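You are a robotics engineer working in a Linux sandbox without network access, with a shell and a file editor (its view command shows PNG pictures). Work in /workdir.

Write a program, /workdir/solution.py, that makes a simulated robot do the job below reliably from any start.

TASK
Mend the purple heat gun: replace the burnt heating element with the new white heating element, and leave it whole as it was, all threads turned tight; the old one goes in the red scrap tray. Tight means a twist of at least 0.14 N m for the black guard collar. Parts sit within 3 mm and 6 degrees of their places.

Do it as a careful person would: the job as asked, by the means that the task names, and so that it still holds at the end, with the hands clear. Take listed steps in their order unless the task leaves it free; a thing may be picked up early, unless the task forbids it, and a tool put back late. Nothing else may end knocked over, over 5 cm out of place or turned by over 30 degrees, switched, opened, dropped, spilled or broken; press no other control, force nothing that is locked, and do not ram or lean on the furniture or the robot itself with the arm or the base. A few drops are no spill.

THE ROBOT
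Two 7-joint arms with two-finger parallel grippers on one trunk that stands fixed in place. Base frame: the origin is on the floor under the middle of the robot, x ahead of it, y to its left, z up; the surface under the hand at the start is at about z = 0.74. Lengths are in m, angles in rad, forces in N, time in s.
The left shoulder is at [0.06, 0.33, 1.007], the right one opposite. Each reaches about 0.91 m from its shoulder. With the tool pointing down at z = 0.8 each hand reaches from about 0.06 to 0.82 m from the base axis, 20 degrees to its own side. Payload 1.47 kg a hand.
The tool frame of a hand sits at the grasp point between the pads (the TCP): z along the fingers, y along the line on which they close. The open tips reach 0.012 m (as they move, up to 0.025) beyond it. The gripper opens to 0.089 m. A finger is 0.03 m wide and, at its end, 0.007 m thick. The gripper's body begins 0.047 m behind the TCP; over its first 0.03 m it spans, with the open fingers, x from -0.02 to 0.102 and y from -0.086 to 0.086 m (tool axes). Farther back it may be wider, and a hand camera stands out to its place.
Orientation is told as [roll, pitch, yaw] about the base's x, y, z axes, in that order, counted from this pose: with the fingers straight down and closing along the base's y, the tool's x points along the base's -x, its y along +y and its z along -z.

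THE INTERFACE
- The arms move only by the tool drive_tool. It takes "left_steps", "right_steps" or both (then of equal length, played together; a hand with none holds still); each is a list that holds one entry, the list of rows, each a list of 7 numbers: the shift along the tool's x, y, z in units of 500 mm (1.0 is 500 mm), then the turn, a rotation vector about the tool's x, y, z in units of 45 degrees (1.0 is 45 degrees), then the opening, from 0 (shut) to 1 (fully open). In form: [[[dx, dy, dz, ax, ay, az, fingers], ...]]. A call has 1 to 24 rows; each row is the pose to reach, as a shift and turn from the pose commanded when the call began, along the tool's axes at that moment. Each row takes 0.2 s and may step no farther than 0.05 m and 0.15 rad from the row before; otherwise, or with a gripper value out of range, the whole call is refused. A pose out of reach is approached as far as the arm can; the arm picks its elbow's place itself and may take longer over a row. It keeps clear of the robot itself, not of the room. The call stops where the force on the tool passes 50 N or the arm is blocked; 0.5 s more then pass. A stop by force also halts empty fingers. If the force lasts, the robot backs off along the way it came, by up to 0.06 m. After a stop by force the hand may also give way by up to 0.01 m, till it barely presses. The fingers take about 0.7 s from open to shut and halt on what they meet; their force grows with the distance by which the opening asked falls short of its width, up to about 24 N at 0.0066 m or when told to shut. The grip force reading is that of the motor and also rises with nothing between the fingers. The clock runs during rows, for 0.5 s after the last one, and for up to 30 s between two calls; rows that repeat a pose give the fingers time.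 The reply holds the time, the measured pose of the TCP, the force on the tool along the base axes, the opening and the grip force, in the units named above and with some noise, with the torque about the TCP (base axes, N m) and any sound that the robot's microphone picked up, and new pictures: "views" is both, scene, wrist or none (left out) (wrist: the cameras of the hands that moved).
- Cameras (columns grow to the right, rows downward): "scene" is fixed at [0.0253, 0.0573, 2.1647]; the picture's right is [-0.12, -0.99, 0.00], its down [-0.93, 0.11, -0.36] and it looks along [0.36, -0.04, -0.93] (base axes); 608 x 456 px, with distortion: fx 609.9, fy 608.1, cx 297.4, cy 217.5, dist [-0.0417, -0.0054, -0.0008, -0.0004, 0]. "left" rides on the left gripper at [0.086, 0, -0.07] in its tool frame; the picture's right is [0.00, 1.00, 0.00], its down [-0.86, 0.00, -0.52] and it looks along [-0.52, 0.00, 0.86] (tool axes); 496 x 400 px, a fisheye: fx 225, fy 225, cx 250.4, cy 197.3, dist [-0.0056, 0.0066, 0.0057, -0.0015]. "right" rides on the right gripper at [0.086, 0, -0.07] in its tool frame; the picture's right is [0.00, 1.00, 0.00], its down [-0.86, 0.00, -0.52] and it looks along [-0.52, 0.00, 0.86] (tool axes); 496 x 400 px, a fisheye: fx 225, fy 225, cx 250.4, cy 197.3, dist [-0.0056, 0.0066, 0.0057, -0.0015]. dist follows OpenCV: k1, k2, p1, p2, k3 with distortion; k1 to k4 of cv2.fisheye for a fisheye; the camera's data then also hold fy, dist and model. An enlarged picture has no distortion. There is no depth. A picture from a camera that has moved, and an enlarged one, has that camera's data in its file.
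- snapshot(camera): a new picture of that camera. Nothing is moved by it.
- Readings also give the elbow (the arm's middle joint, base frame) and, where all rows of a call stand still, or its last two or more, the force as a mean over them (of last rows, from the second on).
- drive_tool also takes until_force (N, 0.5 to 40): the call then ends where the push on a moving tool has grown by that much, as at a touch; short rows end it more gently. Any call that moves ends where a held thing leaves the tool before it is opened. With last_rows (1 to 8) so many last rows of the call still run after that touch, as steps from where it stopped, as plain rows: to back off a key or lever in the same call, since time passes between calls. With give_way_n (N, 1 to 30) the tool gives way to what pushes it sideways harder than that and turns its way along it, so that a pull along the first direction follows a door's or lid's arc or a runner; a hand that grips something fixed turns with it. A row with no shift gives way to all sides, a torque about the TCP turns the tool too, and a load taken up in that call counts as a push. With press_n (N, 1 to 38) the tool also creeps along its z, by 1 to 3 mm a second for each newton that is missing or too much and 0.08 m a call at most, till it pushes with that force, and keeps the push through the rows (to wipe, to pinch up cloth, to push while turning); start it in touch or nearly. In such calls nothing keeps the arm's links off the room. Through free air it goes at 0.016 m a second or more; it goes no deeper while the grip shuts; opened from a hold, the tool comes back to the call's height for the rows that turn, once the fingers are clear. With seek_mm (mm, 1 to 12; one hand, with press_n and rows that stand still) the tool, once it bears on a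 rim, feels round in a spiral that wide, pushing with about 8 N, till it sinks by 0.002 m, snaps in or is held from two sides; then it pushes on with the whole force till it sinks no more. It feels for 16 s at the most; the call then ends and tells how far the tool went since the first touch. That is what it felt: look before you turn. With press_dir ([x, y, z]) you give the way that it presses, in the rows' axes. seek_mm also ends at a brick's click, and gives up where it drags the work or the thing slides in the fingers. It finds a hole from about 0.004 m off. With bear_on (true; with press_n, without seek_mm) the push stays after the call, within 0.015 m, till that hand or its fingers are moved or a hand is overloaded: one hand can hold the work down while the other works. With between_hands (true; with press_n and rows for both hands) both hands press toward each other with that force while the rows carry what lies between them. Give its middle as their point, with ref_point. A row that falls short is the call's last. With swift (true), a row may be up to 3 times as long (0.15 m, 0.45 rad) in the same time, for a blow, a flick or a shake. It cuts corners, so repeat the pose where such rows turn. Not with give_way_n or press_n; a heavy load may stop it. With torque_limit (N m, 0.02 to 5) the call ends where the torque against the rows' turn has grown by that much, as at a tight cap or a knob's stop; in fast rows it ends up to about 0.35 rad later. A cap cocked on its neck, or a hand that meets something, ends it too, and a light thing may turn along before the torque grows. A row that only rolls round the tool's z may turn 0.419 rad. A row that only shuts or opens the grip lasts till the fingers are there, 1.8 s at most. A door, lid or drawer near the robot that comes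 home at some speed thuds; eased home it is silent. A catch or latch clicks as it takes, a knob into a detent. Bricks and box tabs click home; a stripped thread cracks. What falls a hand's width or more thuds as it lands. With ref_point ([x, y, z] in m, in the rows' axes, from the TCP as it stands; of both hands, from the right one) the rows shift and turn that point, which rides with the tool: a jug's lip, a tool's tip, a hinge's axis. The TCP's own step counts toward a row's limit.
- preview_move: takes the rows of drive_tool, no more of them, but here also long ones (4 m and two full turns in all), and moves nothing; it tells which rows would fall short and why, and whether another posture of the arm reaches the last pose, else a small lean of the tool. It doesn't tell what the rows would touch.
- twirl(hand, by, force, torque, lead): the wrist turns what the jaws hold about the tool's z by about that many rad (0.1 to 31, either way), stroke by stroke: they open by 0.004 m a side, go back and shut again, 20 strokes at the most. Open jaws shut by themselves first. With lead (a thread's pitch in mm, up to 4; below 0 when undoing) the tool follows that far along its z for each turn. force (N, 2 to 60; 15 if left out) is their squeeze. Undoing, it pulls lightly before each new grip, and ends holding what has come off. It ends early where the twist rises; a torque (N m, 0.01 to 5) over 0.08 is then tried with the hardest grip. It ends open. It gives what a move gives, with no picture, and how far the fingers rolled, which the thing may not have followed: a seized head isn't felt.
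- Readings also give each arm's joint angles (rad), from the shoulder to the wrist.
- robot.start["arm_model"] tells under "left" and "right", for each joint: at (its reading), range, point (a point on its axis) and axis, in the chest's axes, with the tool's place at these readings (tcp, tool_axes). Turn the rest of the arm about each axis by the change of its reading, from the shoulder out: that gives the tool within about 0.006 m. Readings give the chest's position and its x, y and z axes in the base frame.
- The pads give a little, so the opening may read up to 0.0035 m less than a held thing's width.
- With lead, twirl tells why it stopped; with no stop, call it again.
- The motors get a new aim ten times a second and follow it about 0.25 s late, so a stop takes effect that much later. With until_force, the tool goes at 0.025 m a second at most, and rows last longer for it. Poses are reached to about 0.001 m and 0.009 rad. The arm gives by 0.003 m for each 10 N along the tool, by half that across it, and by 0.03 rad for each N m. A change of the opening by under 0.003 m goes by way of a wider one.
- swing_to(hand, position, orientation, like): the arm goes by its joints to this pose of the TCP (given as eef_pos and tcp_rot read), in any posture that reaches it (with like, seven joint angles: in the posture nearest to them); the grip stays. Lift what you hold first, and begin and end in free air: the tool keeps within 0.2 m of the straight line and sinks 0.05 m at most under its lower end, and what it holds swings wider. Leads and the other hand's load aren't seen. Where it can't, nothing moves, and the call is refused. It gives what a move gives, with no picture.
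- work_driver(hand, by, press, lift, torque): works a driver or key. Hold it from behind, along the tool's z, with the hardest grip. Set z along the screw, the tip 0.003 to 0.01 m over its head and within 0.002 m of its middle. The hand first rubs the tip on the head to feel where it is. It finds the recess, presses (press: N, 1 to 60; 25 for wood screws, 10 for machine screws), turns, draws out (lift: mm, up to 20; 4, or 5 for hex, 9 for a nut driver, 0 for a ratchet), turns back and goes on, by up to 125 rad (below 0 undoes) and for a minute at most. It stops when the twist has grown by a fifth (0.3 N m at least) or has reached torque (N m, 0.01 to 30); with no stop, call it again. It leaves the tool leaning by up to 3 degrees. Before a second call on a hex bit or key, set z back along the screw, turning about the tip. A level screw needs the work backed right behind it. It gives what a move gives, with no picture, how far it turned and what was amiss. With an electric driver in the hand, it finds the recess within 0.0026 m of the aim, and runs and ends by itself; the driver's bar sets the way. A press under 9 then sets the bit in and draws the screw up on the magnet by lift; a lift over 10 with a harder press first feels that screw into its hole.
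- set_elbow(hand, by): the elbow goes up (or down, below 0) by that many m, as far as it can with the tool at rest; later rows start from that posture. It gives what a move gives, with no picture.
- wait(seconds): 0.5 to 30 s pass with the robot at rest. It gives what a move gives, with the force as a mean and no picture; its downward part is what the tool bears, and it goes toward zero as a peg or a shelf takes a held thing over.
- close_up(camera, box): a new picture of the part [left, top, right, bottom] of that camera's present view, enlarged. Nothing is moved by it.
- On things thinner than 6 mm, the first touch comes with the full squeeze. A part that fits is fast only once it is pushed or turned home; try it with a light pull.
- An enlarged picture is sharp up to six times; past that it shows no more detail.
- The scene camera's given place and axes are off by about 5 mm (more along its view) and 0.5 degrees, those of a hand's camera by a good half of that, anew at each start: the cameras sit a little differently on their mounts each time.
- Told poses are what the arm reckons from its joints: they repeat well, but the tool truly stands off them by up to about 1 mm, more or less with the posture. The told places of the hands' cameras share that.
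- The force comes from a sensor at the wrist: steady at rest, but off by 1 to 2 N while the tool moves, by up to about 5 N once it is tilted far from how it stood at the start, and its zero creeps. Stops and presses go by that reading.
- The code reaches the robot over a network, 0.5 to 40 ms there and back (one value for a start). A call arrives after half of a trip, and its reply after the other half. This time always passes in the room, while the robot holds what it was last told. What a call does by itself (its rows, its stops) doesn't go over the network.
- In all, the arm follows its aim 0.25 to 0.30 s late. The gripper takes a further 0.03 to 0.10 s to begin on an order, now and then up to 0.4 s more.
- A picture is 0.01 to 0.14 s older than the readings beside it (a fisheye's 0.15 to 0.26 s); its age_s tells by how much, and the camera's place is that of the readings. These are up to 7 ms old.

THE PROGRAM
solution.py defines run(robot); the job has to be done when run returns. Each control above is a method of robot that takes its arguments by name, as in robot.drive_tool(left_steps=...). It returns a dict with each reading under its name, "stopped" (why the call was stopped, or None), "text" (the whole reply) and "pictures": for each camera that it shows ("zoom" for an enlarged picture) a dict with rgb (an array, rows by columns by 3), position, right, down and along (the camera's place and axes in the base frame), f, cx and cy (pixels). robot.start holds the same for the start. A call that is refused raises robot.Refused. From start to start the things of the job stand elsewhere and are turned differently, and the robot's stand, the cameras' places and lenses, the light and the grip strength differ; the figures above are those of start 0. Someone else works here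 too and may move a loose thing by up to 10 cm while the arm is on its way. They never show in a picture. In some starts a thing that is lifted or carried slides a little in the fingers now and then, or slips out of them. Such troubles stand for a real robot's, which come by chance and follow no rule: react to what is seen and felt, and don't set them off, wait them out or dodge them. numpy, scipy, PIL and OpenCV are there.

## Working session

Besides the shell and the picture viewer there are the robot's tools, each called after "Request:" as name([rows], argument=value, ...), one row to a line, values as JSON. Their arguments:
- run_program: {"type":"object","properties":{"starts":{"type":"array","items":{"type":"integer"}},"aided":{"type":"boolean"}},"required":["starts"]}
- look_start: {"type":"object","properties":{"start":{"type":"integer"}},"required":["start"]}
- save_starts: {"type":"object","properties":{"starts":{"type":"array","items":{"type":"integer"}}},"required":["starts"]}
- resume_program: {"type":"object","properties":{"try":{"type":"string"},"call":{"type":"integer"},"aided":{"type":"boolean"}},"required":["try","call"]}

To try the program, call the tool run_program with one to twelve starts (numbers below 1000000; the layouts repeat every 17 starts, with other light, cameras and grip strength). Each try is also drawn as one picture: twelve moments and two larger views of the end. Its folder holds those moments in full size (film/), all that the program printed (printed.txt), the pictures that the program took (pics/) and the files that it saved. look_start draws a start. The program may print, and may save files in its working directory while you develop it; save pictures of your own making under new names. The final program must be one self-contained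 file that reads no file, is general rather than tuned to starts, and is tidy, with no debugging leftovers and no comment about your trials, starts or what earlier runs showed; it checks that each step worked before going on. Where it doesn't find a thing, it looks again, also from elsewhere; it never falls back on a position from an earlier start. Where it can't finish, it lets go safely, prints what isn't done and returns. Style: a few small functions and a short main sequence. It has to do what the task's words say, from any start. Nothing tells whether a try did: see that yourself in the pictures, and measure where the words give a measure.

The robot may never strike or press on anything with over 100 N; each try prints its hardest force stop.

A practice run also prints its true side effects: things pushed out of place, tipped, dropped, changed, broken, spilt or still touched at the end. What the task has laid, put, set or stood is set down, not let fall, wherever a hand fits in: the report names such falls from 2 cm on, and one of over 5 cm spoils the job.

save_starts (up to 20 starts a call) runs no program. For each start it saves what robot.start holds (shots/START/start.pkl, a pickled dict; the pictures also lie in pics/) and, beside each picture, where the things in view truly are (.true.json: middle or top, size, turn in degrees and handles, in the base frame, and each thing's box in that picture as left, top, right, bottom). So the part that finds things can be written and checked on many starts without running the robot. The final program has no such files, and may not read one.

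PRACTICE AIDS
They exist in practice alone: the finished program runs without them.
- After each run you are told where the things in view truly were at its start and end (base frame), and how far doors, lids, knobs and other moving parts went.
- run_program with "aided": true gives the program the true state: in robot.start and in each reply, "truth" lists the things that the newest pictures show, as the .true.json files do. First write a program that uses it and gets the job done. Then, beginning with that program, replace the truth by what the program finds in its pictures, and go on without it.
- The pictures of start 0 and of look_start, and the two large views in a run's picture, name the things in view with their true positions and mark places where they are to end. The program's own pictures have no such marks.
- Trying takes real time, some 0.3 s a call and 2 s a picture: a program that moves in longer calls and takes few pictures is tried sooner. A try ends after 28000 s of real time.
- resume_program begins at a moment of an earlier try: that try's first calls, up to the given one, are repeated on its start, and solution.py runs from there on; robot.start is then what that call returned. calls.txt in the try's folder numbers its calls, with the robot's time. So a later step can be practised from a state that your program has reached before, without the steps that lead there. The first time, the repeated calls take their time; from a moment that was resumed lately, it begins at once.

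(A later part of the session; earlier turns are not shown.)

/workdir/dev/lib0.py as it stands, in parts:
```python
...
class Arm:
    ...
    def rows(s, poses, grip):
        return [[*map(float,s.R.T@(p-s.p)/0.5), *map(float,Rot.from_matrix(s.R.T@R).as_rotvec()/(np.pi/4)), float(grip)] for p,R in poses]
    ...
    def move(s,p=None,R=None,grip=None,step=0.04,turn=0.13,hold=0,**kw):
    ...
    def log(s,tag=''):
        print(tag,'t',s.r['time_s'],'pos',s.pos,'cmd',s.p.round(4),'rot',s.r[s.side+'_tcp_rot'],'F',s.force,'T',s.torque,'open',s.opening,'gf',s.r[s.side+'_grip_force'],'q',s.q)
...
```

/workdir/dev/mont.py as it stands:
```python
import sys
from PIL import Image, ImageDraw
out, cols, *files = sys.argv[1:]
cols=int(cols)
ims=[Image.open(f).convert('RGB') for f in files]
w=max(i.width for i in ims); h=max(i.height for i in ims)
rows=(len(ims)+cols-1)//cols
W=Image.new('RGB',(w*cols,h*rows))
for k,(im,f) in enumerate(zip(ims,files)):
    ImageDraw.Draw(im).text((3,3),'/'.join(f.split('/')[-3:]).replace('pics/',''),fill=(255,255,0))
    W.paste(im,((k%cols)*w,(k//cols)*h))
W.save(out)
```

View /workdir/dev/a.png

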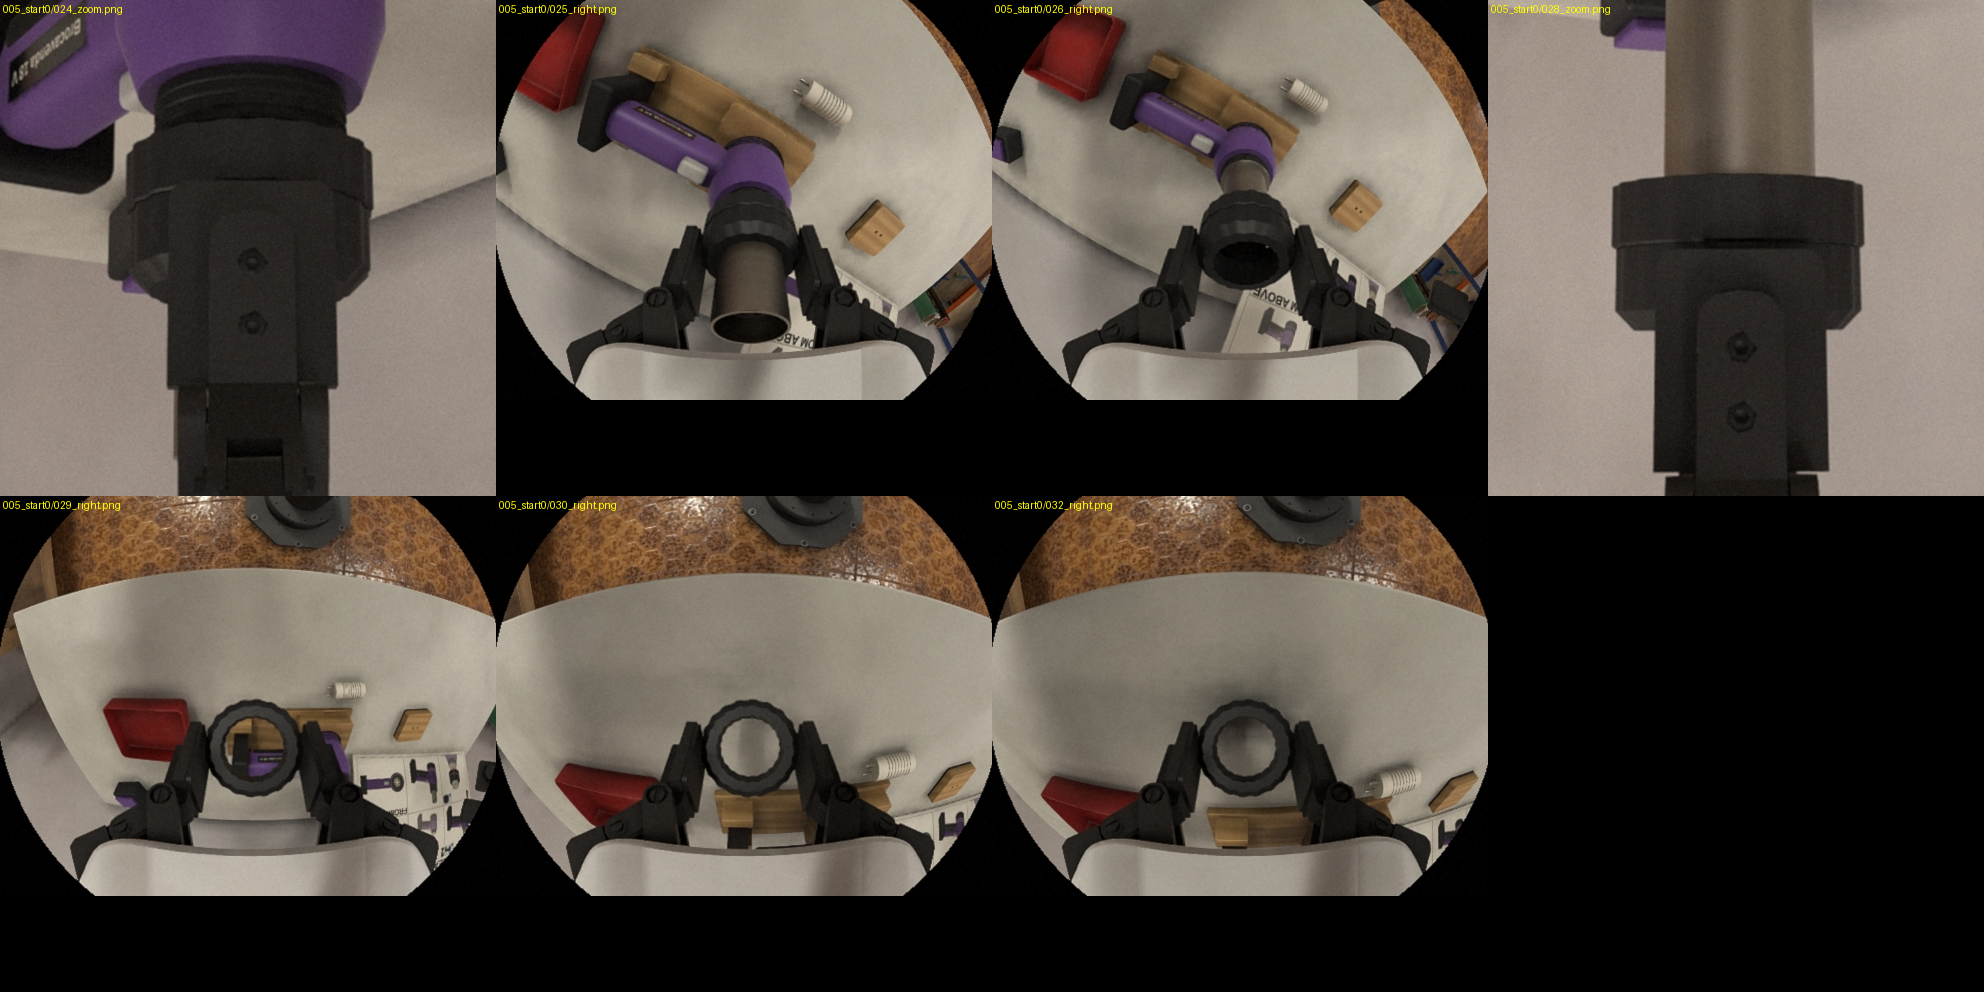

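```bash
cd /workdir; cat > dev/kin.py <<'EOF'
import numpy as np, pickle
from scipy.spatial.transform import Rotation as Rot
from scipy.optimize import least_squares
DOWN=np.diag([-1.,1,-1])
def rpy(r=0,p=0,y=0): return Rot.from_euler('xyz',[r,p,y]).as_matrix()@DOWN
S=pickle.load(open('shots/0/start.pkl','rb'))
def fk(side,q):
    m=S['arm_model'][side]; R=np.eye(3); t=np.array([0,0,1.007]); pts=[]
    for a,p,d in zip(m['axis'],m['point'],np.array(q)-m['at']):
        p=np.array(p); pts.append(R@p+t); Q=Rot.from_rotvec(np.array(a)*d).as_matrix()
        t=t+R@(p-Q@p); R=R@Q
    return R@m['tcp']+t, R@np.array(m['tool_axes']).T, pts
def ik(side,p,R,q0=None):
    m=S['arm_model'][side]; rg=np.array(m['range']); q0=np.array(m['at'] if q0 is None else q0)
    def f(q):
        P,Q,pts=fk(side,q); return np.r_[(P-p)*100,Rot.from_matrix(Q@R.T).as_rotvec()*30,0.02*(q-q0)]
    s=least_squares(f,np.clip(q0,rg[:,0]+.06,rg[:,1]-.06),bounds=(rg[:,0]+.05,rg[:,1]-.05),max_nfev=60)
    return s.x,np.linalg.norm(s.fun[:6])
if __name__=='__main__':
    for g in [(0.495,-0.08),(0.645,-0.03),(0.645,0.07),(0.595,0.12)]:
        for side in ('right','left'):
            out=[]
            for sgn in (1,-1):
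                q=None
                for y in range(0,121,15):
                    q,e=ik(side,np.array([*g,0.93]),rpy(0,-np.pi/4,np.radians(sgn*y)),q)
                    if e<0.02: out.append((sgn*y,round(fk(side,q)[2][3][2],2)))
            print(g,side,sorted(set((a,float(b)) for a,b in out)))
EOF
python3 dev/kin.py
cat > dev/e5.py <<'EOF'
def run(robot):
    L,R=Arm(robot,'left'),Arm(robot,'right')
    def pv(A,poses):
        r=robot.preview_move(**{A.side+'_steps':[A.rows(poses,1)]}); print({k:v for k,v in r.items() if k not in('pictures','truth')})
    pv(R,[(np.array([0.6,-0.1,1.0]),rpy())])
    pv(R,[(np.array([0.6,-0.1,1.0]),rpy()),(np.array([0.7,0.1,1.0]),rpy())])
    pv(R,[(np.array([0.5,-0.2,1.0]),rpy(0,0,1.5)),(np.array([0.5,-0.2,1.0]),rpy(0,0,3))])
    pv(R,[(np.array([0.45,0.1,1.1]),rpy())])
    L.move([0.30,0.42,1.1]); L.log()
    R.move([0.5,-0.1,1.05]); R.log()
    for y in range(0,121,15):
        R.move([0.595,-0.08,1.0],rpy(0,-np.pi/4,np.radians(y))); R.log(y); print(R.r['right_elbow'])
    R.move([0.595,-0.08,1.0],rpy(0,-np.pi/4,0))
    for y in range(0,-91,-15):
        R.move([0.595,-0.08,1.0],rpy(0,-np.pi/4,np.radians(y))); R.log(y); print(R.r['right_elbow'])
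EOF
cat dev/lib0.py dev/e5.py > solution.py
```

```text
(0.495, -0.08) right [(-120, 1.16), (-105, 1.19), (-90, 1.22), (-75, 1.24), (-60, 1.27), (-45, 1.28), (-30, 1.3), (-15, 1.3), (0, 1.3), (15, 1.3), (30, 1.3), (45, 1.29), (60, 1.27), (75, 1.25), (90, 1.22), (105, 1.18), (120, 1.14)]
(0.495, -0.08) left [(-105, 1.15), (-90, 1.2), (-75, 1.24), (-60, 1.26), (-45, 1.28), (-30, 1.28), (-15, 1.28), (0, 1.28), (15, 1.27), (30, 1.25), (45, 1.22), (60, 1.18), (75, 1.11)]
(0.645, -0.03) right [(-60, 1.15), (-45, 1.19), (-30, 1.22), (-15, 1.24), (0, 1.25), (15, 1.26), (30, 1.26), (45, 1.23)]
(0.645, -0.03) left [(-60, 1.05), (-45, 1.23), (-30, 1.25), (-15, 1.25), (0, 1.25), (15, 1.23), (30, 1.21), (45, 1.17), (60, 1.07)]
(0.645, 0.07) right [(-45, 1.12), (-30, 1.17), (-15, 1.2), (0, 1.22), (15, 1.23), (30, 1.24), (45, 1.23), (60, 1.11)]
(0.645, 0.07) left [(-45, 1.22), (-30, 1.26), (-15, 1.27), (0, 1.27), (15, 1.26), (30, 1.25), (45, 1.23), (60, 1.2), (75, 1.14)]
(0.595, 0.12) right [(-45, 1.1), (-30, 1.17), (-15, 1.2), (0, 1.23), (15, 1.24), (30, 1.24), (45, 1.24), (60, 1.19)]
(0.595, 0.12) left [(-90, 1.15), (-75, 1.2), (-60, 1.24), (-45, 1.26), (-30, 1.28), (-15, 1.29), (0, 1.29), (15, 1.29), (30, 1.28), (45, 1.27), (60, 1.25), (75, 1.22), (90, 1.18), (105, 1.11)]
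```

Request:
run_program(starts=[0])

```text
start 0: the program ran to its end; ended at 30 s after 23 calls; force stops 0; side effects: none; picture: runs/006_start0/film.png
truly, at the start (base frame, m): steel nozzle tube middle [0.595, -0.08, 0.899], turned -90.0 degrees; white heating element middle [0.503, -0.054, 0.753], turned -177.0 degrees; black guard collar middle [0.595, -0.08, 0.87], turned -90.0 degrees; burnt heating element middle [0.595, -0.08, 0.89], turned -90.0 degrees; red scrap tray top [0.585, -0.375, 0.744], turned -90.0 degrees; purple heat gun middle [0.595, -0.137, 0.81], turned -90.0 degrees; spares block middle [0.585, 0.13, 0.749], turned -90.0 degrees; red scrap tray middle [0.585, -0.375, 0.757], turned -90.0 degrees
truly, at the end (base frame, m): steel nozzle tube middle [0.595, -0.08, 0.899], turned -90.0 degrees; white heating element middle [0.503, -0.054, 0.753], turned -177.0 degrees; black guard collar middle [0.595, -0.08, 0.87], turned -90.0 degrees; burnt heating element middle [0.595, -0.08, 0.89], turned -90.0 degrees; red scrap tray top [0.585, -0.375, 0.744], turned -90.0 degrees; purple heat gun middle [0.595, -0.137, 0.81], turned -90.0 degrees; spares block middle [0.585, 0.13, 0.749], turned -90.0 degrees; heat gun leaflet middle [0.778, 0.204, 0.873], turned -97.0 degrees; red scrap tray middle [0.585, -0.375, 0.757], turned -90.0 degrees
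 cmd [ 0.595 -0.08   1.   ] rot [-0.002, -0.785, 1.043] F [-1.2 -1.4 -0.2] T [ 0.15 -0.11 -0.03] open 0.0888 gf 0.1 q [-0.934  1.639  1.904  2.047 -1.536  1.114 -3.063]
[0.2749, -0.536, 1.0041]
90 t 15.6 pos [ 0.5946 -0.0804  0.9997] cmd [ 0.595 -0.08   1.   ] rot [-0.001, -0.784, 1.044] F [-1.1 -1.4 -0.1] T [ 0.15 -0.09 -0.02] open 0.0888 gf 0.0 q [-0.934  1.637  1.902  2.047 -1.536  1.114 -3.061]
[0.2742, -0.5358, 1.0052]
105 t 17.1 pos [ 0.5954 -0.0809  1.    ] cmd [ 0.595 -0.08   1.   ] rot [0.0, -0.785, 1.042] F [-1.2 -1.1  0.1] T [ 0.1  -0.09 -0.05] open 0.0888 gf 0.1 q [-0.925  1.66   1.916  2.044 -1.552  1.136 -3.063]
[0.276, -0.535, 0.998]
120 t 17.8 pos [ 0.5954 -0.0807  0.9999] cmd [ 0.595 -0.08   1.   ] rot [-0.002, -0.785, 1.044] F [-1.1 -1.3  0. ] T [ 0.13 -0.08 -0.02] open 0.0888 gf 0.1 q [-0.925  1.66   1.916  2.044 -1.552  1.136 -3.063]
[0.2761, -0.534, 0.999]
0 t 22.5 pos [ 0.5954 -0.0804  0.9995] cmd [ 0.595 -0.08   1.   ] rot [-0.004, -0.789, -1.054] F [-0.2 -0.1  0.2] T [0.05 0.   0.04] open 0.0888 gf 0.1 q [-0.079  1.114  1.593  1.398 -1.756  2.201 -0.981]
[0.3258, -0.2979, 1.1368]
-15 t 23.6 pos [ 0.5953 -0.081   0.9995] cmd [ 0.595 -0.08   1.   ] rot [-0.003, -0.785, -1.313] F [0.1 0.1 0.2] T [0.02 0.02 0.  ] open 0.0888 gf 0.2 q [ 0.112  1.131  1.499  1.084 -1.731  2.309 -0.883]
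[0.3189, -0.248, 1.128]
-30 t 25.5 pos [ 0.5961 -0.0815  0.9997] cmd [ 0.595 -0.08   1.   ] rot [0.002, -0.791, -1.578] F [-0.1  0.6  0.3] T [-0.01 -0.01  0.02] open 0.0888 gf 0.1 q [ 0.445  1.196  1.342  0.515 -1.815  2.375 -0.934]
[0.2881, -0.1649, 1.1031]
-45 t 26.3 pos [ 0.5951 -0.0818  0.9997] cmd [ 0.595 -0.08   1.   ] rot [0.0, -0.788, -1.597] F [-0.2  1.1  0.6] T [-0.01 -0.02  0.03] open 0.0888 gf 0.0 q [ 0.567  1.236  1.356  0.305 -1.944  2.37  -1.031]
[0.2692, -0.1359, 1.093]
-60 t 27.8 pos [ 0.5936 -0.0812  0.9989] cmd [ 0.595 -0.08   1.   ] rot [0.0, -0.787, -1.604] F [0.1 0.7 0.2] T [-0.04  0.    0.01] open 0.0888 gf 0.0 q [ 0.541  1.234  1.386  0.349 -1.944  2.384 -1.002]
[0.273, -0.142, 1.0949]
-75 t 28.6 pos [ 0.5936 -0.0813  0.999 ] cmd [ 0.595 -0.08   1.   ] rot [0.0, -0.787, -1.604] F [0.  0.7 0.1] T [-0.05 -0.01  0.02] open 0.0888 gf 0.0 q [ 0.541  1.234  1.386  0.349 -1.944  2.384 -1.002]
[0.273, -0.142, 1.0949]
-90 t 29.5 pos [ 0.5936 -0.0813  0.999 ] cmd [ 0.595 -0.08   1.   ] rot [0.0, -0.787, -1.604] F [0.2 0.7 0.1] T [-0.04  0.01 -0.01] open 0.0888 gf 0.1 q [ 0.541  1.234  1.386  0.349 -1.944  2.384 -1.002]
[0.273, -0.142, 1.0949]
```

```bash
cd /workdir; sed 's/ cmd \[[^]]*\]//; s/ open.*gf [0-9.]*//; s/ T \[[^]]*\]//' runs/006_start0/printed.txt | cut -c1-900
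```

```text
{'stopped': None, 'text': 'every row is in reach', 'every row is in reach': ''}
{'stopped': None, 'text': 'right hand would fall short: row 2 (row 2: the arm is stretched; short by 0.109 m and 0.0 rad; no clear posture reaches the last pose from here)', 'right hand would fall short': 'row 2 (row 2: the arm is stretched; short by 0.109 m and 0.0 rad; no clear posture reaches the last pose from here)'}
{'stopped': None, 'text': 'right hand would fall short: row 1, 2 (row 1: joint 7 at its end (1 is at the shoulder); short by 0.033 m and 0.279 rad; another posture of the arm reaches the last pose)', 'right hand would fall short': 'row 1, 2 (row 1: joint 7 at its end (1 is at the shoulder); short by 0.033 m and 0.279 rad; another posture of the arm reaches the last pose)'}
{'stopped': None, 'text': 'right hand would fall short: row 1 (row 1: the arm would meet the other arm; short by 0.069 m and 0.0 rad; no clear posture reaches the last pose from here; it does with the tool turned by [0.262, 0.0, 0.0] rad about the base axes)', 'right hand would fall short': 'row 1 (row 1: the arm would meet the other arm; short by 0.069 m and 0.0 rad; no clear posture reaches the last pose from here; it does with the tool turned by [0.262, 0.0, 0.0] rad about the base axes)'}
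 t 2.5 pos [0.2997 0.4201 1.0994] rot [-0.005, -0.002, -0.002] F [ 0.4 -0.1  0. ] q [ 0.688 -0.986 -0.546  2.248 -0.456  1.78  -2.882]
 t 4.2 pos [ 0.5007 -0.102   1.0509] rot [-0.002, 0.002, -0.004] F [-0.1 -1.   0.1] q [ 1.649  0.171 -1.267  1.728  0.166  1.367 -2.786]
0 t 6.5 pos [ 0.5953 -0.0798  0.9998] rot [0.0, -0.787, -0.002] F [-0.7 -1.2 -0.2] q [ 1.735  0.138 -1.299  2.176 -0.78   0.297 -1.972]
[0.101, -0.268, 1.295]
15 t 7.8 pos [ 0.5951 -0.0794  1.0002] rot [0.0, -0.785, 0.267] F [-1.1 -1.2  0.2] q [ 1.518  0.059 -1.127  2.258 -0.562  0.093 -2.457]
[0.109, -0.2931, 1.2981]
30 t 10.8 pos [ 0.5949 -0.0788  1.0006] rot [0.0, -0.785, 0.523] F [-1.2 -1.   0.3] q [-0.995  0.202  1.381  2.262 -0.583  0.077 -2.8  ]
[0.141, -0.3601, 1.292]
45 t 12.1 pos [ 0.5955 -0.0802  1.    ] rot [-0.002, -0.782, 0.789] F [-1.  -1.7 -0.1] q [-1.077  0.621  1.508  2.185 -0.873  0.269 -2.974]
[0.1879, -0.458, 1.243]
60 t 14.1 pos [ 0.5945 -0.0803  0.9996] rot [-0.002, -0.784, 1.035] F [-1.3 -1.5 -0.2] q [-0.967  1.536  1.848  2.053 -1.473  1.018 -3.054]
[0.2681, -0.542, 1.0311]
75 t 14.8 pos [ 0.5946 -0.0804  0.9999] rot [-0.002, -0.785, 1.043] F [-1.2 -1.4 -0.2] q [-0.934  1.639  1.904  2.047 -1.536  1.114 -3.063]
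[0.2749, -0.536, 1.0041]
90 t 15.6 pos [ 0.5946 -0.0804  0.9997] rot [-0.001, -0.784, 1.044] F [-1.1 -1.4 -0.1] q [-0.934  1.637  1.902  2.047 -1.536  1.114 -3.061]
[0.2742, -0.5358, 1.0052]
105 t 17.1 pos [ 0.5954 -0.0809  1.    ] rot [0.0, -0.785, 1.042] F [-1.2 -1.1  0.1] q [-0.925  1.66   1.916  2.044 -1.552  1.136 -3.063]
[0.276, -0.535, 0.998]
120 t 17.8 pos [ 0.5954 -0.0807  0.9999] rot [-0.002, -0.785, 1.044] F [-1.1 -1.3  0. ] q [-0.925  1.66   1.916  2.044 -1.552  1.136 -3.063]
[0.2761, -0.534, 0.999]
0 t 22.5 pos [ 0.5954 -0.0804  0.9995] rot [-0.004, -0.789, -1.054] F [-0.2 -0.1  0.2] q [-0.079  1.114  1.593  1.398 -1.756  2.201 -0.981]
[0.3258, -0.2979, 1.1368]
-15 t 23.6 pos [ 0.5953 -0.081   0.9995] rot [-0.003, -0.785, -1.313] F [0.1 0.1 0.2] q [ 0.112  1.131  1.499  1.084 -1.731  2.309 -0.883]
[0.3189, -0.248, 1.128]
-30 t 25.5 pos [ 0.5961 -0.0815  0.9997] rot [0.002, -0.791, -1.578] F [-0.1  0.6  0.3] q [ 0.445  1.196  1.342  0.515 -1.815  2.375 -0.934]
[0.2881, -0.1649, 1.1031]
-45 t 26.3 pos [ 0.5951 -0.0818  0.9997] rot [0.0, -0.788, -1.597] F [-0.2  1.1  0.6] q [ 0.567  1.236  1.356  0.305 -1.944  2.37  -1.031]
[0.2692, -0.1359, 1.093]
-60 t 27.8 pos [ 0.5936 -0.0812  0.9989] rot [0.0, -0.787, -1.604] F [0.1 0.7 0.2] q [ 0.541  1.234  1.386  0.349 -1.944  2.384 -1.002]
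[0.273, -0.142, 1.0949]
-75 t 28.6 pos [ 0.5936 -0.0813  0.999 ] rot [0.0, -0.787, -1.604] F [0.  0.7 0.1] q [ 0.541  1.234  1.386  0.349 -1.944  2.384 -1.002]
[0.273, -0.142, 1.0949]
-90 t 29.5 pos [ 0.5936 -0.0813  0.999 ] rot [0.0, -0.787, -1.604] F [0.2 0.7 0.1] q [ 0.541  1.234  1.386  0.349 -1.944  2.384 -1.002]
[0.273, -0.142, 1.0949]
```

```bash
cd /workdir; cat > dev/aided.py <<'EOF'
import numpy as np, cv2, pickle
from scipy.spatial.transform import Rotation as Rot
DOWN = np.diag([-1.0, 1.0, -1.0]); UP=np.array([0,0,1.0])
def rpy(a): return Rot.from_euler('xyz',a).as_matrix() @ DOWN
def wrap(a,c=0.0): return (a-c+np.pi)%(2*np.pi)-np.pi+c
def heading(a): return np.array([np.cos(a),np.sin(a),0])
TABLE=0.74; Q=np.pi/4
class Hand:
    def __init__(s, robot, side):
        s.robot, s.side = robot, side; s.sign=1 if side=='left' else -1
        s.shoulder=np.array([0.06,0.33*s.sign,1.007])
        s.read(robot.start); s.grip = min(1.0, s.opening/0.0888) if robot.start[side+'_grip_force']<5 else 0
    def bearing(s,p): return np.arctan2(p[1]-s.shoulder[1],p[0]-s.shoulder[0])
    def read(s, r):
        s.r=r; g=lambda k: np.array(r[s.side+'_'+k],float)
        s.pos,s.ang,s.force,s.opening,s.q=g('eef_pos'),g('tcp_rot'),g('contact_force'),float(g('opening')),g('joint angles')
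        s.ang[2]=wrap(s.ang[2],s.bearing(s.pos)+s.sign*(s.q[6]+np.pi)); s.rot=rpy(s.ang)
        odd=[l for l in r['text'].split('\n') if not l.startswith(('left_','right_','chest','time_s','right joints','left joints'))]
        if odd: print('   >>',r['time_s'],s.side,odd)
        return r
    def rows(s,poses):
        return {s.side+'_steps':[[[*map(float,s.rot.T@(p-s.pos)/0.5), *map(float,Rot.from_matrix(s.rot.T@rpy(a)).as_rotvec()/Q), float(s.grip)] for p,a in poses]]}
    def go(s,p=None,ang=None,step=0.035,hold=1,**kw):
        p=s.pos if p is None else np.array(p,float)
        if ang is None: ang=s.ang
        else: ang=np.array([ang[0],ang[1],wrap(ang[2],s.bearing(p)+s.sign*(np.pi-0.35))])
        n=int(max(1,np.ceil(np.linalg.norm(p-s.pos)/step),np.ceil(np.linalg.norm(ang-s.ang)/0.12)))
        poses=[(s.pos+(p-s.pos)*k/n,s.ang+(ang-s.ang)*k/n) for k in range(1,n+1)]+[(p,ang)]*hold
        for i in range(0,len(poses),24):
            r=s.read(s.robot.drive_tool(**s.rows(poses[i:i+24]),**kw))
            if r['stopped']: return r
        if np.linalg.norm(s.pos-p)>0.004 or np.abs(s.ang-ang).max()>0.03: print('SHORT',s.side,p,ang,s.pos,s.ang)
        return r
    def settle(s,p,ang,tol=0.0003):
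        for k in range(4):
            s.go(p,ang,step=0.02)
            if np.linalg.norm((s.pos-p))<tol: break
        print('   settle',k,((s.pos-p)*1000).round(1),(wrap(s.ang-ang)).round(3))
    def travel(s,p,ang,z):
        if s.pos[2]<z-0.003: s.go([*s.pos[:2],z])
        s.go([p[0],p[1],max(z,p[2])],ang)
        if p[2]<z: s.go(p,ang)
    def fingers(s,w):
        s.grip=min(1,w/0.0888); return s.go(hold=1)
    def touch(s,d,f=2.5):
        r=s.go(s.pos-d*UP,step=0.002,hold=0,until_force=f); return bool(r['stopped'])
    def call(s,name,**kw):
        r=s.read(getattr(s.robot,name)(hand=s.side,**kw)); return r
    def log(s,tag=''):
        print(tag,s.side,'t',s.r['time_s'],'pos',s.pos,'ang',s.ang.round(3),'F',s.force,'open',s.opening,'elbow',s.r[s.side+'_elbow'][2],'j7',s.q[6])
    def see(s,name):
        for cam in (s.side,'scene','left' if s.side=='right' else 'right'):
            for t in s.robot.snapshot(camera=cam)['truth']:
                if name in t['name'] and 'centre' in t:
                    print('   SEE',name,t['centre'],t['yaw'],t['tilt'],t['foot_top_z'],'in hand',(s.rot.T@(t['centre']-s.pos)*1000).round(1))
                    return np.array(t['centre']),np.radians(t['yaw']),t['tilt']
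        print('   NOT SEEN',name)
    def park(s): s.travel([0.30,0.40*s.sign,1.05],[0,0,0.5*s.sign],1.0 if s.pos[0]<0.5 else 0.98)
def tip(w): return 0.025-0.013*(w/0.089)**2

def run(robot):
    L,R=Hand(robot,'left'),Hand(robot,'right')
    T={}
    for t in robot.start['truth']:
        if 'centre' in t: T[t['name'].split()[0]]=t
    g=np.array(T['steel']['centre']); g[2]=0; tray=np.array(T['red']['centre']); e=np.array(T['white']['centre'])
    W=L if g[1]>0.01 else R; O=R if W is L else L
    O.park()
    def spot(want,avoid):
        c=[np.array([g[0]-dx,y,TABLE]) for dx in (0.13,0.15,0.17) for y in np.arange(-0.4,0.4,0.02)]
        c=[p for p in c if all(np.linalg.norm((p-a)[:2])>d for a,d in avoid)]
        return min(c,key=lambda p:np.linalg.norm((p-want)[:2]))
    stage=np.array([g[0]-0.15,-0.12,TABLE])
    av=[(e,0.12),(stage,0.14),(stage+[0,-0.1,0],0.14)]
    pc=spot(g,av); pt=spot(g,av+[(pc,0.11)])
    print('spots',pc,pt,stage)
    A=[0,0,0.3*W.sign]
    # collar off
    W.travel(g+0.98*UP,A,0.98); W.fingers(0.072); W.settle(g+0.945*UP,A); W.go(g+0.889*UP,A,step=0.01); W.log('at collar')
    for k in range(3):
        r=W.call('twirl',by=-16,force=30,torque=1.0,lead=-3); W.log('twirl')
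        if r['stopped'] and 'come off' in r['stopped']: break
    W.grip=0; W.see('collar'); cang=W.ang.copy()
    W.go([*W.pos[:2],0.982],step=0.01); W.see('collar')
    W.travel(pc+0.055*UP,A,0.982); W.see('collar'); W.touch(0.03); W.log('collar down'); W.fingers(0.072); W.go(W.pos+0.08*UP); W.see('collar')
    # tube off
    W.travel(g+0.96*UP,A,0.96); g=W.see('tube')[0]*[1,1,0]; W.fingers(0.05); W.settle(g+0.945*UP,A); W.go(g+0.915*UP,A,step=0.01); W.fingers(0); W.log('tube'); 
    W.go([*W.pos[:2],0.982],step=0.01); W.see('tube')
    W.travel(pt+0.06*UP,A,0.982); W.see('tube'); W.touch(0.03); W.log('tube down'); W.fingers(0.05); W.go(W.pos+0.08*UP); W.see('tube')
    if W is L: L.park()
    # old element
    B=[0,-Q,0]; RB=rpy(B)
    R.travel(g+[-0.04,0,0.97],B,0.97); R.fingers(0.045); g=R.see('burnt')[0]*[1,1,0]
    p=g+0.898*UP-RB@[0,0,0.013]
    R.settle(p-RB@[0,0,0.04],B); R.go(p,B,step=0.01); R.fingers(0); R.log('old'); R.see('burnt')
    R.go(R.pos+0.02*UP,step=0.004); R.go(R.pos+0.03*UP); R.see('burnt')
    tray=R.see('tray')[0]
    C=[0,Q,-np.pi/2]
    R.travel([tray[0],tray[1]-0.015,0.80],C,0.95); R.see('burnt'); R.touch(0.04); R.log('old down'); R.see('burnt'); R.fingers(0.04); R.go(R.pos+0.08*UP); R.see('burnt')
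    # new element
    H=min((L,R),key=lambda h:np.linalg.norm((e-h.shoulder)[:2]))
    if H is L: R.park()
    for k in range(4):
        e,yaw,_=H.see('white'); d=yaw+np.pi/2
        y=max((d,d+np.pi),key=lambda y: min(0.16,np.linalg.norm((e-0.09*heading(y)-g)[:2]))+0.02*np.cos(y))
        H.travel(e+0.09*UP,[0,0,y],0.98); H.fingers(0.042)
        e2,yaw2,_=H.see('white')
        if np.linalg.norm(e2-e)<0.004: break
    p=e-0.005*heading(d); p[2]=TABLE+tip(0.026)+0.003
    H.go(p,step=0.01,until_force=5); H.fingers(0); H.log('new'); H.see('white')
    H.go(H.pos+0.05*UP); H.see('white')
    H.travel(stage+0.04*UP,[0,0,y+np.pi/2-d],0.98); H.see('white'); H.touch(0.03); H.log('staged'); H.fingers(0.042); H.go(H.pos+0.08*UP); H.see('white')
    if H is L: L.park()
    R.travel(stage+0.1*UP,C,0.98); R.fingers(0.042)
    e,yaw,_=R.see('white'); C=[0,Q,yaw-np.pi/2]; RC=rpy(C)
    p=e-0.012*heading(yaw+np.pi/2)-RC@[0,0,0.0235]+RC@[0.015,0,0]; 
    p=e-0.012*heading(yaw+np.pi/2)-0.017*np.cos(Q)*heading(yaw+np.pi/2); p[2]=TABLE+0.0276+0.006
    R.settle(p+0.03*UP,C); R.go(p,step=0.01); R.touch(0.015); R.log('table'); R.go(R.pos+0.001*UP); R.fingers(0); R.log('new2'); R.see('white')
    robot.close_up(camera='right',box=[190,150,310,330])
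    R.go(R.pos+0.05*UP); R.see('white')
    R.travel(g+[-0.01,0,0.96],B,0.98)
    g=R.see('purple')[0]*[1,1,0]+[0,0.057,0]
    e,yaw,tilt=R.see('white')
    p=R.pos+(g+0.905*UP-e); R.settle(p,B); R.see('white')
    robot.close_up(camera='right',box=[190,150,310,330])
    R.touch(0.022,4); R.log('in'); R.see('white')
    robot.close_up(camera='right',box=[190,150,310,330])
    R.touch(0.01,10); R.log('in2'); R.see('white')
    R.fingers(0.045); R.go(R.pos-R.rot@[0,0,0.06]); R.see('white')
    if W is L: R.park()
    # tube on
    for k in range(4):
        c=W.see('tube')[0] if k else pt+0.033*UP
        W.travel(c+0.07*UP,A,0.98); W.fingers(0.05)
        if np.linalg.norm(W.see('tube')[0]-c)<0.004: break
    c=W.see('tube')[0]; W.settle(c+0.06*UP,A); W.go(c+0.016*UP,step=0.01); W.fingers(0); W.log('tube'); W.go(W.pos+0.05*UP); W.see('tube')
    W.travel(g+0.982*UP,A,0.982); g=W.see('purple')[0]*[1,1,0]+[0,0.057,0]; c=W.see('tube')[0]
    W.settle(W.pos+g+0.96*UP-c,A); W.go(W.pos-0.04*UP,step=0.005,until_force=4); W.touch(0.03); W.log('tube in'); W.see('tube')
    W.fingers(0.05); W.go(g+0.97*UP); W.see('tube')
    # collar on
    for k in range(4):
        c=W.see('collar')[0] if k else pc+0.015*UP
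        W.travel(c+0.07*UP,A,0.98); W.fingers(0.072)
        if np.linalg.norm(W.see('collar')[0]-c)<0.004: break
    c=W.see('collar')[0]; W.settle(c+0.06*UP,A); W.go(c+0.02*UP,step=0.01); W.fingers(0); W.log('collar'); W.go(W.pos+0.05*UP); W.see('collar')
    W.travel(g+0.982*UP,A,0.982); g=W.see('tube')[0]*[1,1,0]; c=W.see('collar')[0]
    W.settle(W.pos+g+0.955*UP-c,A); W.go(W.pos-0.06*UP,step=0.005,until_force=4); W.touch(0.03); W.log('collar in'); W.see('collar')
    for k in range(3):
        r=W.call('twirl',by=16,force=20,torque=0.25,lead=3); W.log('twirl'); W.see('collar')
        if r['stopped']: break
    W.grip=0.85; W.go(); W.go(g+0.98*UP); W.park(); W.see('collar')
EOF
cp dev/aided.py solution.py
```

```text
(no output)
```

Request:
run_program(starts=[0], aided=true)

```text
start 0: the program ran to its end; ended at 296 s after 175 calls; force stops 0; side effects: none; picture: runs/007_start0/film.png
truly, at the start (base frame, m): steel nozzle tube middle [0.595, -0.08, 0.899], turned -90.0 degrees; white heating element middle [0.503, -0.054, 0.753], turned -177.0 degrees; black guard collar middle [0.595, -0.08, 0.87], turned -90.0 degrees; burnt heating element middle [0.595, -0.08, 0.89], turned -90.0 degrees; red scrap tray top [0.585, -0.375, 0.744], turned -90.0 degrees; purple heat gun middle [0.595, -0.137, 0.81], turned -90.0 degrees; spares block middle [0.585, 0.13, 0.749], turned -90.0 degrees; red scrap tray middle [0.585, -0.375, 0.757], turned -90.0 degrees
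truly, at the end (base frame, m): steel nozzle tube middle [0.594, -0.081, 0.899], turned -100.0 degrees; white heating element middle [0.882, -0.164, 0.753], turned 144.0 degrees; black guard collar middle [0.594, -0.081, 0.876], turned 139.0 degrees; burnt heating element middle [0.579, -0.371, 0.757], turned -179.0 degrees; red scrap tray top [0.585, -0.375, 0.744], turned -90.0 degrees; red scrap tray middle [0.585, -0.375, 0.757], turned -90.0 degrees
.7896] ang [ 0.002  0.002 -0.299] F [-0.3 -0.1  0.2] open 0.0318 elbow 1.1491 j7 -2.238
   SEE tube [0.466, 0.18, 0.823] -90.0 0 [0.79, 0.856] in hand [ 0.2 -0.2 16.9]
   SEE purple [0.595, -0.137, 0.81] -89.0 0 [0.75, 0.87] in hand [-16.5 -55.9 170.7]
   SEE tube [0.596, -0.079, 0.964] -90.0 0 [0.931, 0.997] in hand [-0.1  0.1 16.8]
   settle 3 [0.5 0.7 0.5] [0.002 0.002 0.001]
   >> 241.0 right ["stopped in row 12 (right hand): the force on the tool changed by as much as was asked; the commanded pose now lies on the row's line, as far along as the tool got"]
tube in right t 241.0 pos [ 0.5957 -0.0796  0.9195] ang [ 0.     0.002 -0.307] F [-0.1 -0.4  1. ] open 0.0318 elbow 1.231 j7 -2.67
   SEE tube [0.596, -0.08, 0.903] -90.0 0 [0.87, 0.936] in hand [-0.4 -0.3 16.5]
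   SEE tube [0.599, -0.078, 0.901] -89.0 8 [0.865, 0.938] in hand [-3.4  3.  69.3]
   SEE collar [0.465, 0.06, 0.755] 88.0 0 [0.74, 0.77] in hand [ 1.   1.2 69.3]
   SEE collar [0.465, 0.06, 0.755] 88.0 0 [0.74, 0.77] in hand [ 1.   1.2 69.3]
   settle 3 [-0.4  0.6  0.4] [ 0.    -0.004 -0.005]
collar right t 256.1 pos [0.4651 0.0599 0.7751] ang [ 0.    -0.004 -0.305] F [-0.3 -0.2  1.4] open 0.0503 elbow 1.21 j7 -2.407
   SEE collar [0.465, 0.06, 0.805] 88.0 0 [0.79, 0.82] in hand [ 0.1  0.1 20. ]
   SEE tube [0.599, -0.078, 0.901] -89.0 8 [0.865, 0.938] in hand [-3.5  3.6 80.6]
   SEE collar [0.594, -0.08, 0.961] 88.0 0 [0.946, 0.976] in hand [ 0.5  0.2 20.6]
   settle 3 [-0.6  0.4 -0.5] [-0.002  0.007 -0.004]
   >> 266.5 right ["stopped in row 6 (right hand): the force on the tool changed by as much as was asked; the commanded pose now lies on the row's line, as far along as the tool got"]
   >> 267.7 right ["stopped in row 3 (right hand): the force on the tool changed by as much as was asked; the commanded pose now lies on the row's line, as far along as the tool got"]
collar in right t 267.7 pos [ 0.5988 -0.0781  0.9561] ang [-0.002  0.007 -0.304] F [-0.2  0.2  1.2] open 0.0503 elbow 1.2351 j7 -2.646
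   SEE collar [0.599, -0.078, 0.936] 88.0 1 [0.921, 0.951] in hand [-0.3  0.2 20.1]
   >> 289.5 right ['fingers rolled: 5.411', 'strokes: 2', 'stopped: the grip shut on nothing']
twirl right t 289.5 pos [ 0.5977 -0.0783  0.9452] ang [-2.000e-03 -7.000e-03 -2.578e+00] F [ 0.1 -0.4  0.5] open 0.0318 elbow 1.2341 j7 -0.375
   SEE collar [0.594, -0.081, 0.876] 139.0 0 [0.861, 0.891] in hand [-4.1  0.4 69.2]
   SEE collar [0.594, -0.081, 0.876] 139.0 0 [0.861, 0.891] in hand [-105.1  421.5  172.4]
```

```bash
cd /workdir; cut -c1-260 runs/007_start0/printed.txt | sed "s/; the commanded pose now.*//"
```

```text
spots [0.465 0.06  0.74 ] [0.465 0.18  0.74 ] [ 0.445 -0.12   0.74 ]
   settle 3 [-0.7  0.1  0.1] [0.    0.005 0.   ]
at collar right t 12.6 pos [ 0.5952 -0.0808  0.8884] ang [-0.009  0.002 -0.3  ] F [ 0.  -0.1  0.3] open 0.0722 elbow 1.2088 j7 -2.777
   >> 85.5 right ['fingers rolled: -15.708', 'strokes: 6', 'stopped: it has come off its thread and is still held']
twirl right t 85.5 pos [ 0.5943 -0.0799  0.9041] ang [-0.002 -0.007 -0.307] F [-0.1 -0.2 -0.4] open 0.0503 elbow 1.247 j7 -2.339
   SEE collar [0.594, -0.08, 0.883] 88.0 1 [0.867, 0.898] in hand [ 0.4 -0.1 21.1]
   SEE collar [0.594, -0.08, 0.961] 88.0 1 [0.945, 0.976] in hand [-0.1  0.1 21.1]
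   SEE collar [0.465, 0.059, 0.773] 88.0 1 [0.757, 0.789] in hand [-0.2  0.3 21.6]
   >> 95.0 right ["stopped in row 12 (right hand): the force on the tool changed by as much as was asked
collar down right t 95.0 pos [0.4655 0.0595 0.7769] ang [-0.002  0.    -0.303] F [-0.1 -0.5  0.6] open 0.0503 elbow 1.2251 j7 -1.948
   SEE collar [0.465, 0.06, 0.755] 88.0 0 [0.74, 0.77] in hand [  0.2   1.1 102.3]
   SEE tube [0.594, -0.08, 0.899] -89.0 0 [0.866, 0.932] in hand [ 1.6  0.7 60.5]
   settle 3 [-0.2  0.3  0.3] [-0.002  0.     0.005]
tube right t 108.6 pos [ 0.5938 -0.0803  0.9151] ang [-0.002  0.    -0.304] F [ 0.2 -0.1  0.1] open 0.0318 elbow 1.248 j7 -2.334
   SEE tube [0.594, -0.081, 0.966] -90.0 0 [0.933, 0.999] in hand [-0.7 -0.4 16. ]
   SEE tube [0.466, 0.18, 0.783] -89.0 0 [0.75, 0.817] in hand [-0.5 -0.2 16.7]
   >> 117.4 right ["stopped in row 7 (right hand): the force on the tool changed by as much as was asked
tube down right t 117.4 pos [0.4658 0.1804 0.7893] ang [ 0.002 -0.003 -0.299] F [ 0.2 -0.1  0.6] open 0.0318 elbow 1.165 j7 -1.81
   SEE tube [0.466, 0.18, 0.773] -89.0 0 [0.74, 0.806] in hand [ 0.7 -0.7 97.1]
   SEE burnt [0.594, -0.08, 0.89] -89.0 0 [0.859, 0.92] in hand [27.6  0.4 83.9]
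   settle 3 [ 0.3  0.  -0.2] [ 0.    -0.006 -0.   ]
old right t 131.7 pos [ 0.5847 -0.0803  0.9076] ang [ 0.   -0.78  0.  ] F [-0.9 -0.5  0.2] open 0.0259 elbow 1.2849 j7 -1.377
   SEE burnt [0.594, -0.081, 0.89] -89.0 0 [0.859, 0.92] in hand [ 5.8 -0.7 19.1]
   >> 133.7 right ['heard: pop']
   SEE burnt [0.594, -0.081, 0.94] -89.0 0 [0.91, 0.971] in hand [ 5.6 -1.1 19.9]
   SEE tray [0.585, -0.375, 0.757] -90.0 0 [0.74, 0.775] in hand [ 140.7 -295.1  143.7]
   SEE burnt [0.585, -0.372, 0.791] 180.0 90 [0.778, 0.805] in hand [ 5.9  0.6 19.3]
   >> 145.0 right ["stopped in row 16 (right hand): the force on the tool changed by as much as was asked
old down right t 145.0 pos [ 0.5842 -0.3897  0.7725] ang [ 0.004  0.782 -1.569] F [-1.1 -1.2  0.3] open 0.0259 elbow 1.1961 j7 -2.463
   SEE burnt [0.584, -0.372, 0.763] 180.0 90 [0.75, 0.777] in hand [ 5.9 -0.2 19.2]
   SEE burnt [0.579, -0.371, 0.757] -179.0 90 [0.74, 0.775] in hand [-54.5  -6.1  81.4]
   SEE white [0.503, -0.054, 0.753] -177.0 90 [0.74, 0.766] in hand [167.7 -82.4 307.4]
   SEE white [0.503, -0.054, 0.753] -177.0 90 [0.74, 0.766] in hand [ 0.7  1.2 90.4]
new right t 160.1 pos [ 0.5031 -0.0484  0.7669] ang [-0.005  0.    -1.517] F [0.1 0.  0.5] open 0.0259 elbow 1.2411 j7 -0.956
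   SEE white [0.504, -0.055, 0.753] -176.0 90 [0.74, 0.766] in hand [-6.6  0.6 13.9]
   SEE white [0.504, -0.055, 0.803] -176.0 90 [0.79, 0.817] in hand [-6.3  0.5 14.2]
   SEE white [0.444, -0.114, 0.766] 0.0 90 [0.752, 0.779] in hand [-6.   0.3 13.4]
   >> 174.0 right ["stopped in row 9 (right hand): the force on the tool changed by as much as was asked
staged right t 174.0 pos [ 0.4449 -0.1196  0.7668] ang [ 3.000e-03  3.000e-03 -4.712e+00] F [0.  0.  0.3] open 0.0255 elbow 1.2751 j7 2.142
   SEE white [0.449, -0.114, 0.753] 0.0 90 [0.736, 0.77] in hand [-6.3 -5.1 93.9]
   SEE white [0.449, -0.114, 0.753] 0.0 90 [0.736, 0.77] in hand [-57.4   3.2  65.9]
   settle 3 [ 0.5  0.2 -0.1] [ 0.004 -0.003 -0.   ]
   >> 194.5 right ["stopped in row 5 (right hand): the force on the tool changed by as much as was asked
table right t 194.5 pos [ 0.4499 -0.1378  0.7675] ang [ 0.002  0.786 -1.571] F [-0.9 -0.9  0.5] open 0.0425 elbow 1.182 j7 -1.707
new2 right t 196.8 pos [ 0.4489 -0.138   0.7688] ang [ 1.000e-03  7.860e-01 -1.571e+00] F [-1.  -1.1  0. ] open 0.0259 elbow 1.183 j7 -1.705
   SEE white [0.449, -0.114, 0.753] 0.0 90 [0.736, 0.77] in hand [ 5.8  0.1 28.1]
   SEE white [0.449, -0.114, 0.803] 0.0 90 [0.786, 0.82] in hand [ 6.   0.2 27.8]
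   SEE purple [0.595, -0.137, 0.81] -89.0 0 [0.75, 0.87] in hand [ 97.9 -56.8 114. ]
   SEE white [0.6, -0.081, 0.936] 69.0 0 [0.906, 0.967] in hand [ 5.5 -0.8 28.2]
   settle 3 [ 0.  -0.4 -0.1] [ 0.002  0.001 -0.002]
   SEE white [0.595, -0.08, 0.905] 69.0 0 [0.874, 0.936] in hand [ 5.5 -0.4 28.2]
   >> 211.1 right ["stopped in row 6 (right hand): the force on the tool changed by as much as was asked
in right t 211.1 pos [ 0.579  -0.0794  0.924 ] ang [ 0.002 -0.784 -0.002] F [-1.3 -1.5  0.7] open 0.0259 elbow 1.28 j7 -1.405
   SEE white [0.595, -0.08, 0.901] 69.0 0 [0.87, 0.931] in hand [ 4.9 -0.6 27.6]
   >> 212.8 right ["stopped in row 5 (right hand): the force on the tool changed by as much as was asked
in2 right t 212.8 pos [ 0.5792 -0.0786  0.9238] ang [-0.005 -0.794  0.002] F [-1.3 -1.4  0.4] open 0.0259 elbow 1.279 j7 -1.386
   SEE white [0.596, -0.08, 0.901] 69.0 1 [0.87, 0.931] in hand [ 4.5 -1.3 28. ]
   >> 213.9 right ['heard: thud']
   SEE white [0.842, -0.135, 0.753] -36.0 90 [0.739, 0.767] in hand [-65.7 -55.  367.5]
   SEE tube [0.466, 0.18, 0.773] -89.0 0 [0.74, 0.806] in hand [ 0.   0.7 70.4]
   SEE tube [0.466, 0.18, 0.773] -89.0 0 [0.74, 0.806] in hand [ 0.   0.7 70.4]
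   settle 1 [0.1 0.2 0. ] [0.002 0.002 0.001]
tube right t 226.2 pos [0.4661 0.1794 0.7896] ang [ 0.002  0.002 -0.299] F [-0.3 -0.1  0.2] open 0.0318 elbow 1.1491 j7 -2.238
   SEE tube [0.466, 0.18, 0.823] -90.0 0 [0.79, 0.856] in hand [ 0.2 -0.2 16.9]
   SEE purple [0.595, -0.137, 0.81] -89.0 0 [0.75, 0.87] in hand [-16.5 -55.9 170.7]
   SEE tube [0.596, -0.079, 0.964] -90.0 0 [0.931, 0.997] in hand [-0.1  0.1 16.8]
   settle 3 [0.5 0.7 0.5] [0.002 0.002 0.001]
   >> 241.0 right ["stopped in row 12 (right hand): the force on the tool changed by as much as was asked
tube in right t 241.0 pos [ 0.5957 -0.0796  0.9195] ang [ 0.     0.002 -0.307] F [-0.1 -0.4  1. ] open 0.0318 elbow 1.231 j7 -2.67
   SEE tube [0.596, -0.08, 0.903] -90.0 0 [0.87, 0.936] in hand [-0.4 -0.3 16.5]
   SEE tube [0.599, -0.078, 0.901] -89.0 8 [0.865, 0.938] in hand [-3.4  3.  69.3]
   SEE collar [0.465, 0.06, 0.755] 88.0 0 [0.74, 0.77] in hand [ 1.   1.2 69.3]
   SEE collar [0.465, 0.06, 0.755] 88.0 0 [0.74, 0.77] in hand [ 1.   1.2 69.3]
   settle 3 [-0.4  0.6  0.4] [ 0.    -0.004 -0.005]
collar right t 256.1 pos [0.4651 0.0599 0.7751] ang [ 0.    -0.004 -0.305] F [-0.3 -0.2  1.4] open 0.0503 elbow 1.21 j7 -2.407
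   SEE collar [0.465, 0.06, 0.805] 88.0 0 [0.79, 0.82] in hand [ 0.1  0.1 20. ]
   SEE tube [0.599, -0.078, 0.901] -89.0 8 [0.865, 0.938] in hand [-3.5  3.6 80.6]
   SEE collar [0.594, -0.08, 0.961] 88.0 0 [0.946, 0.976] in hand [ 0.5  0.2 20.6]
   settle 3 [-0.6  0.4 -0.5] [-0.002  0.007 -0.004]
   >> 266.5 right ["stopped in row 6 (right hand): the force on the tool changed by as much as was asked
   >> 267.7 right ["stopped in row 3 (right hand): the force on the tool changed by as much as was asked
collar in right t 267.7 pos [ 0.5988 -0.0781  0.9561] ang [-0.002  0.007 -0.304] F [-0.2  0.2  1.2] open 0.0503 elbow 1.2351 j7 -2.646
   SEE collar [0.599, -0.078, 0.936] 88.0 1 [0.921, 0.951] in hand [-0.3  0.2 20.1]
   >> 289.5 right ['fingers rolled: 5.411', 'strokes: 2', 'stopped: the grip shut on nothing']
twirl right t 289.5 pos [ 0.5977 -0.0783  0.9452] ang [-2.000e-03 -7.000e-03 -2.578e+00] F [ 0.1 -0.4  0.5] open 0.0318 elbow 1.2341 j7 -0.375
   SEE collar [0.594, -0.081, 0.876] 139.0 0 [0.861, 0.891] in hand [-4.1  0.4 69.2]
   SEE collar [0.594, -0.081, 0.876] 139.0 0 [0.861, 0.891] in hand [-105.1  421.5  172.4]
```

```bash
cd /workdir; p=runs/007_start0; ls $p/pics/*zoom.png; z=($(ls $p/pics/*zoom.png)); n=$(basename ${z[0]} | cut -c1-3); python3 dev/mont.py dev/a.png 4 ${z[@]} $p/pics/$(printf %03d $((10#$n-1)))_right.png
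```

```text
runs/007_start0/pics/113_zoom.png
runs/007_start0/pics/127_zoom.png
runs/007_start0/pics/131_zoom.png
```

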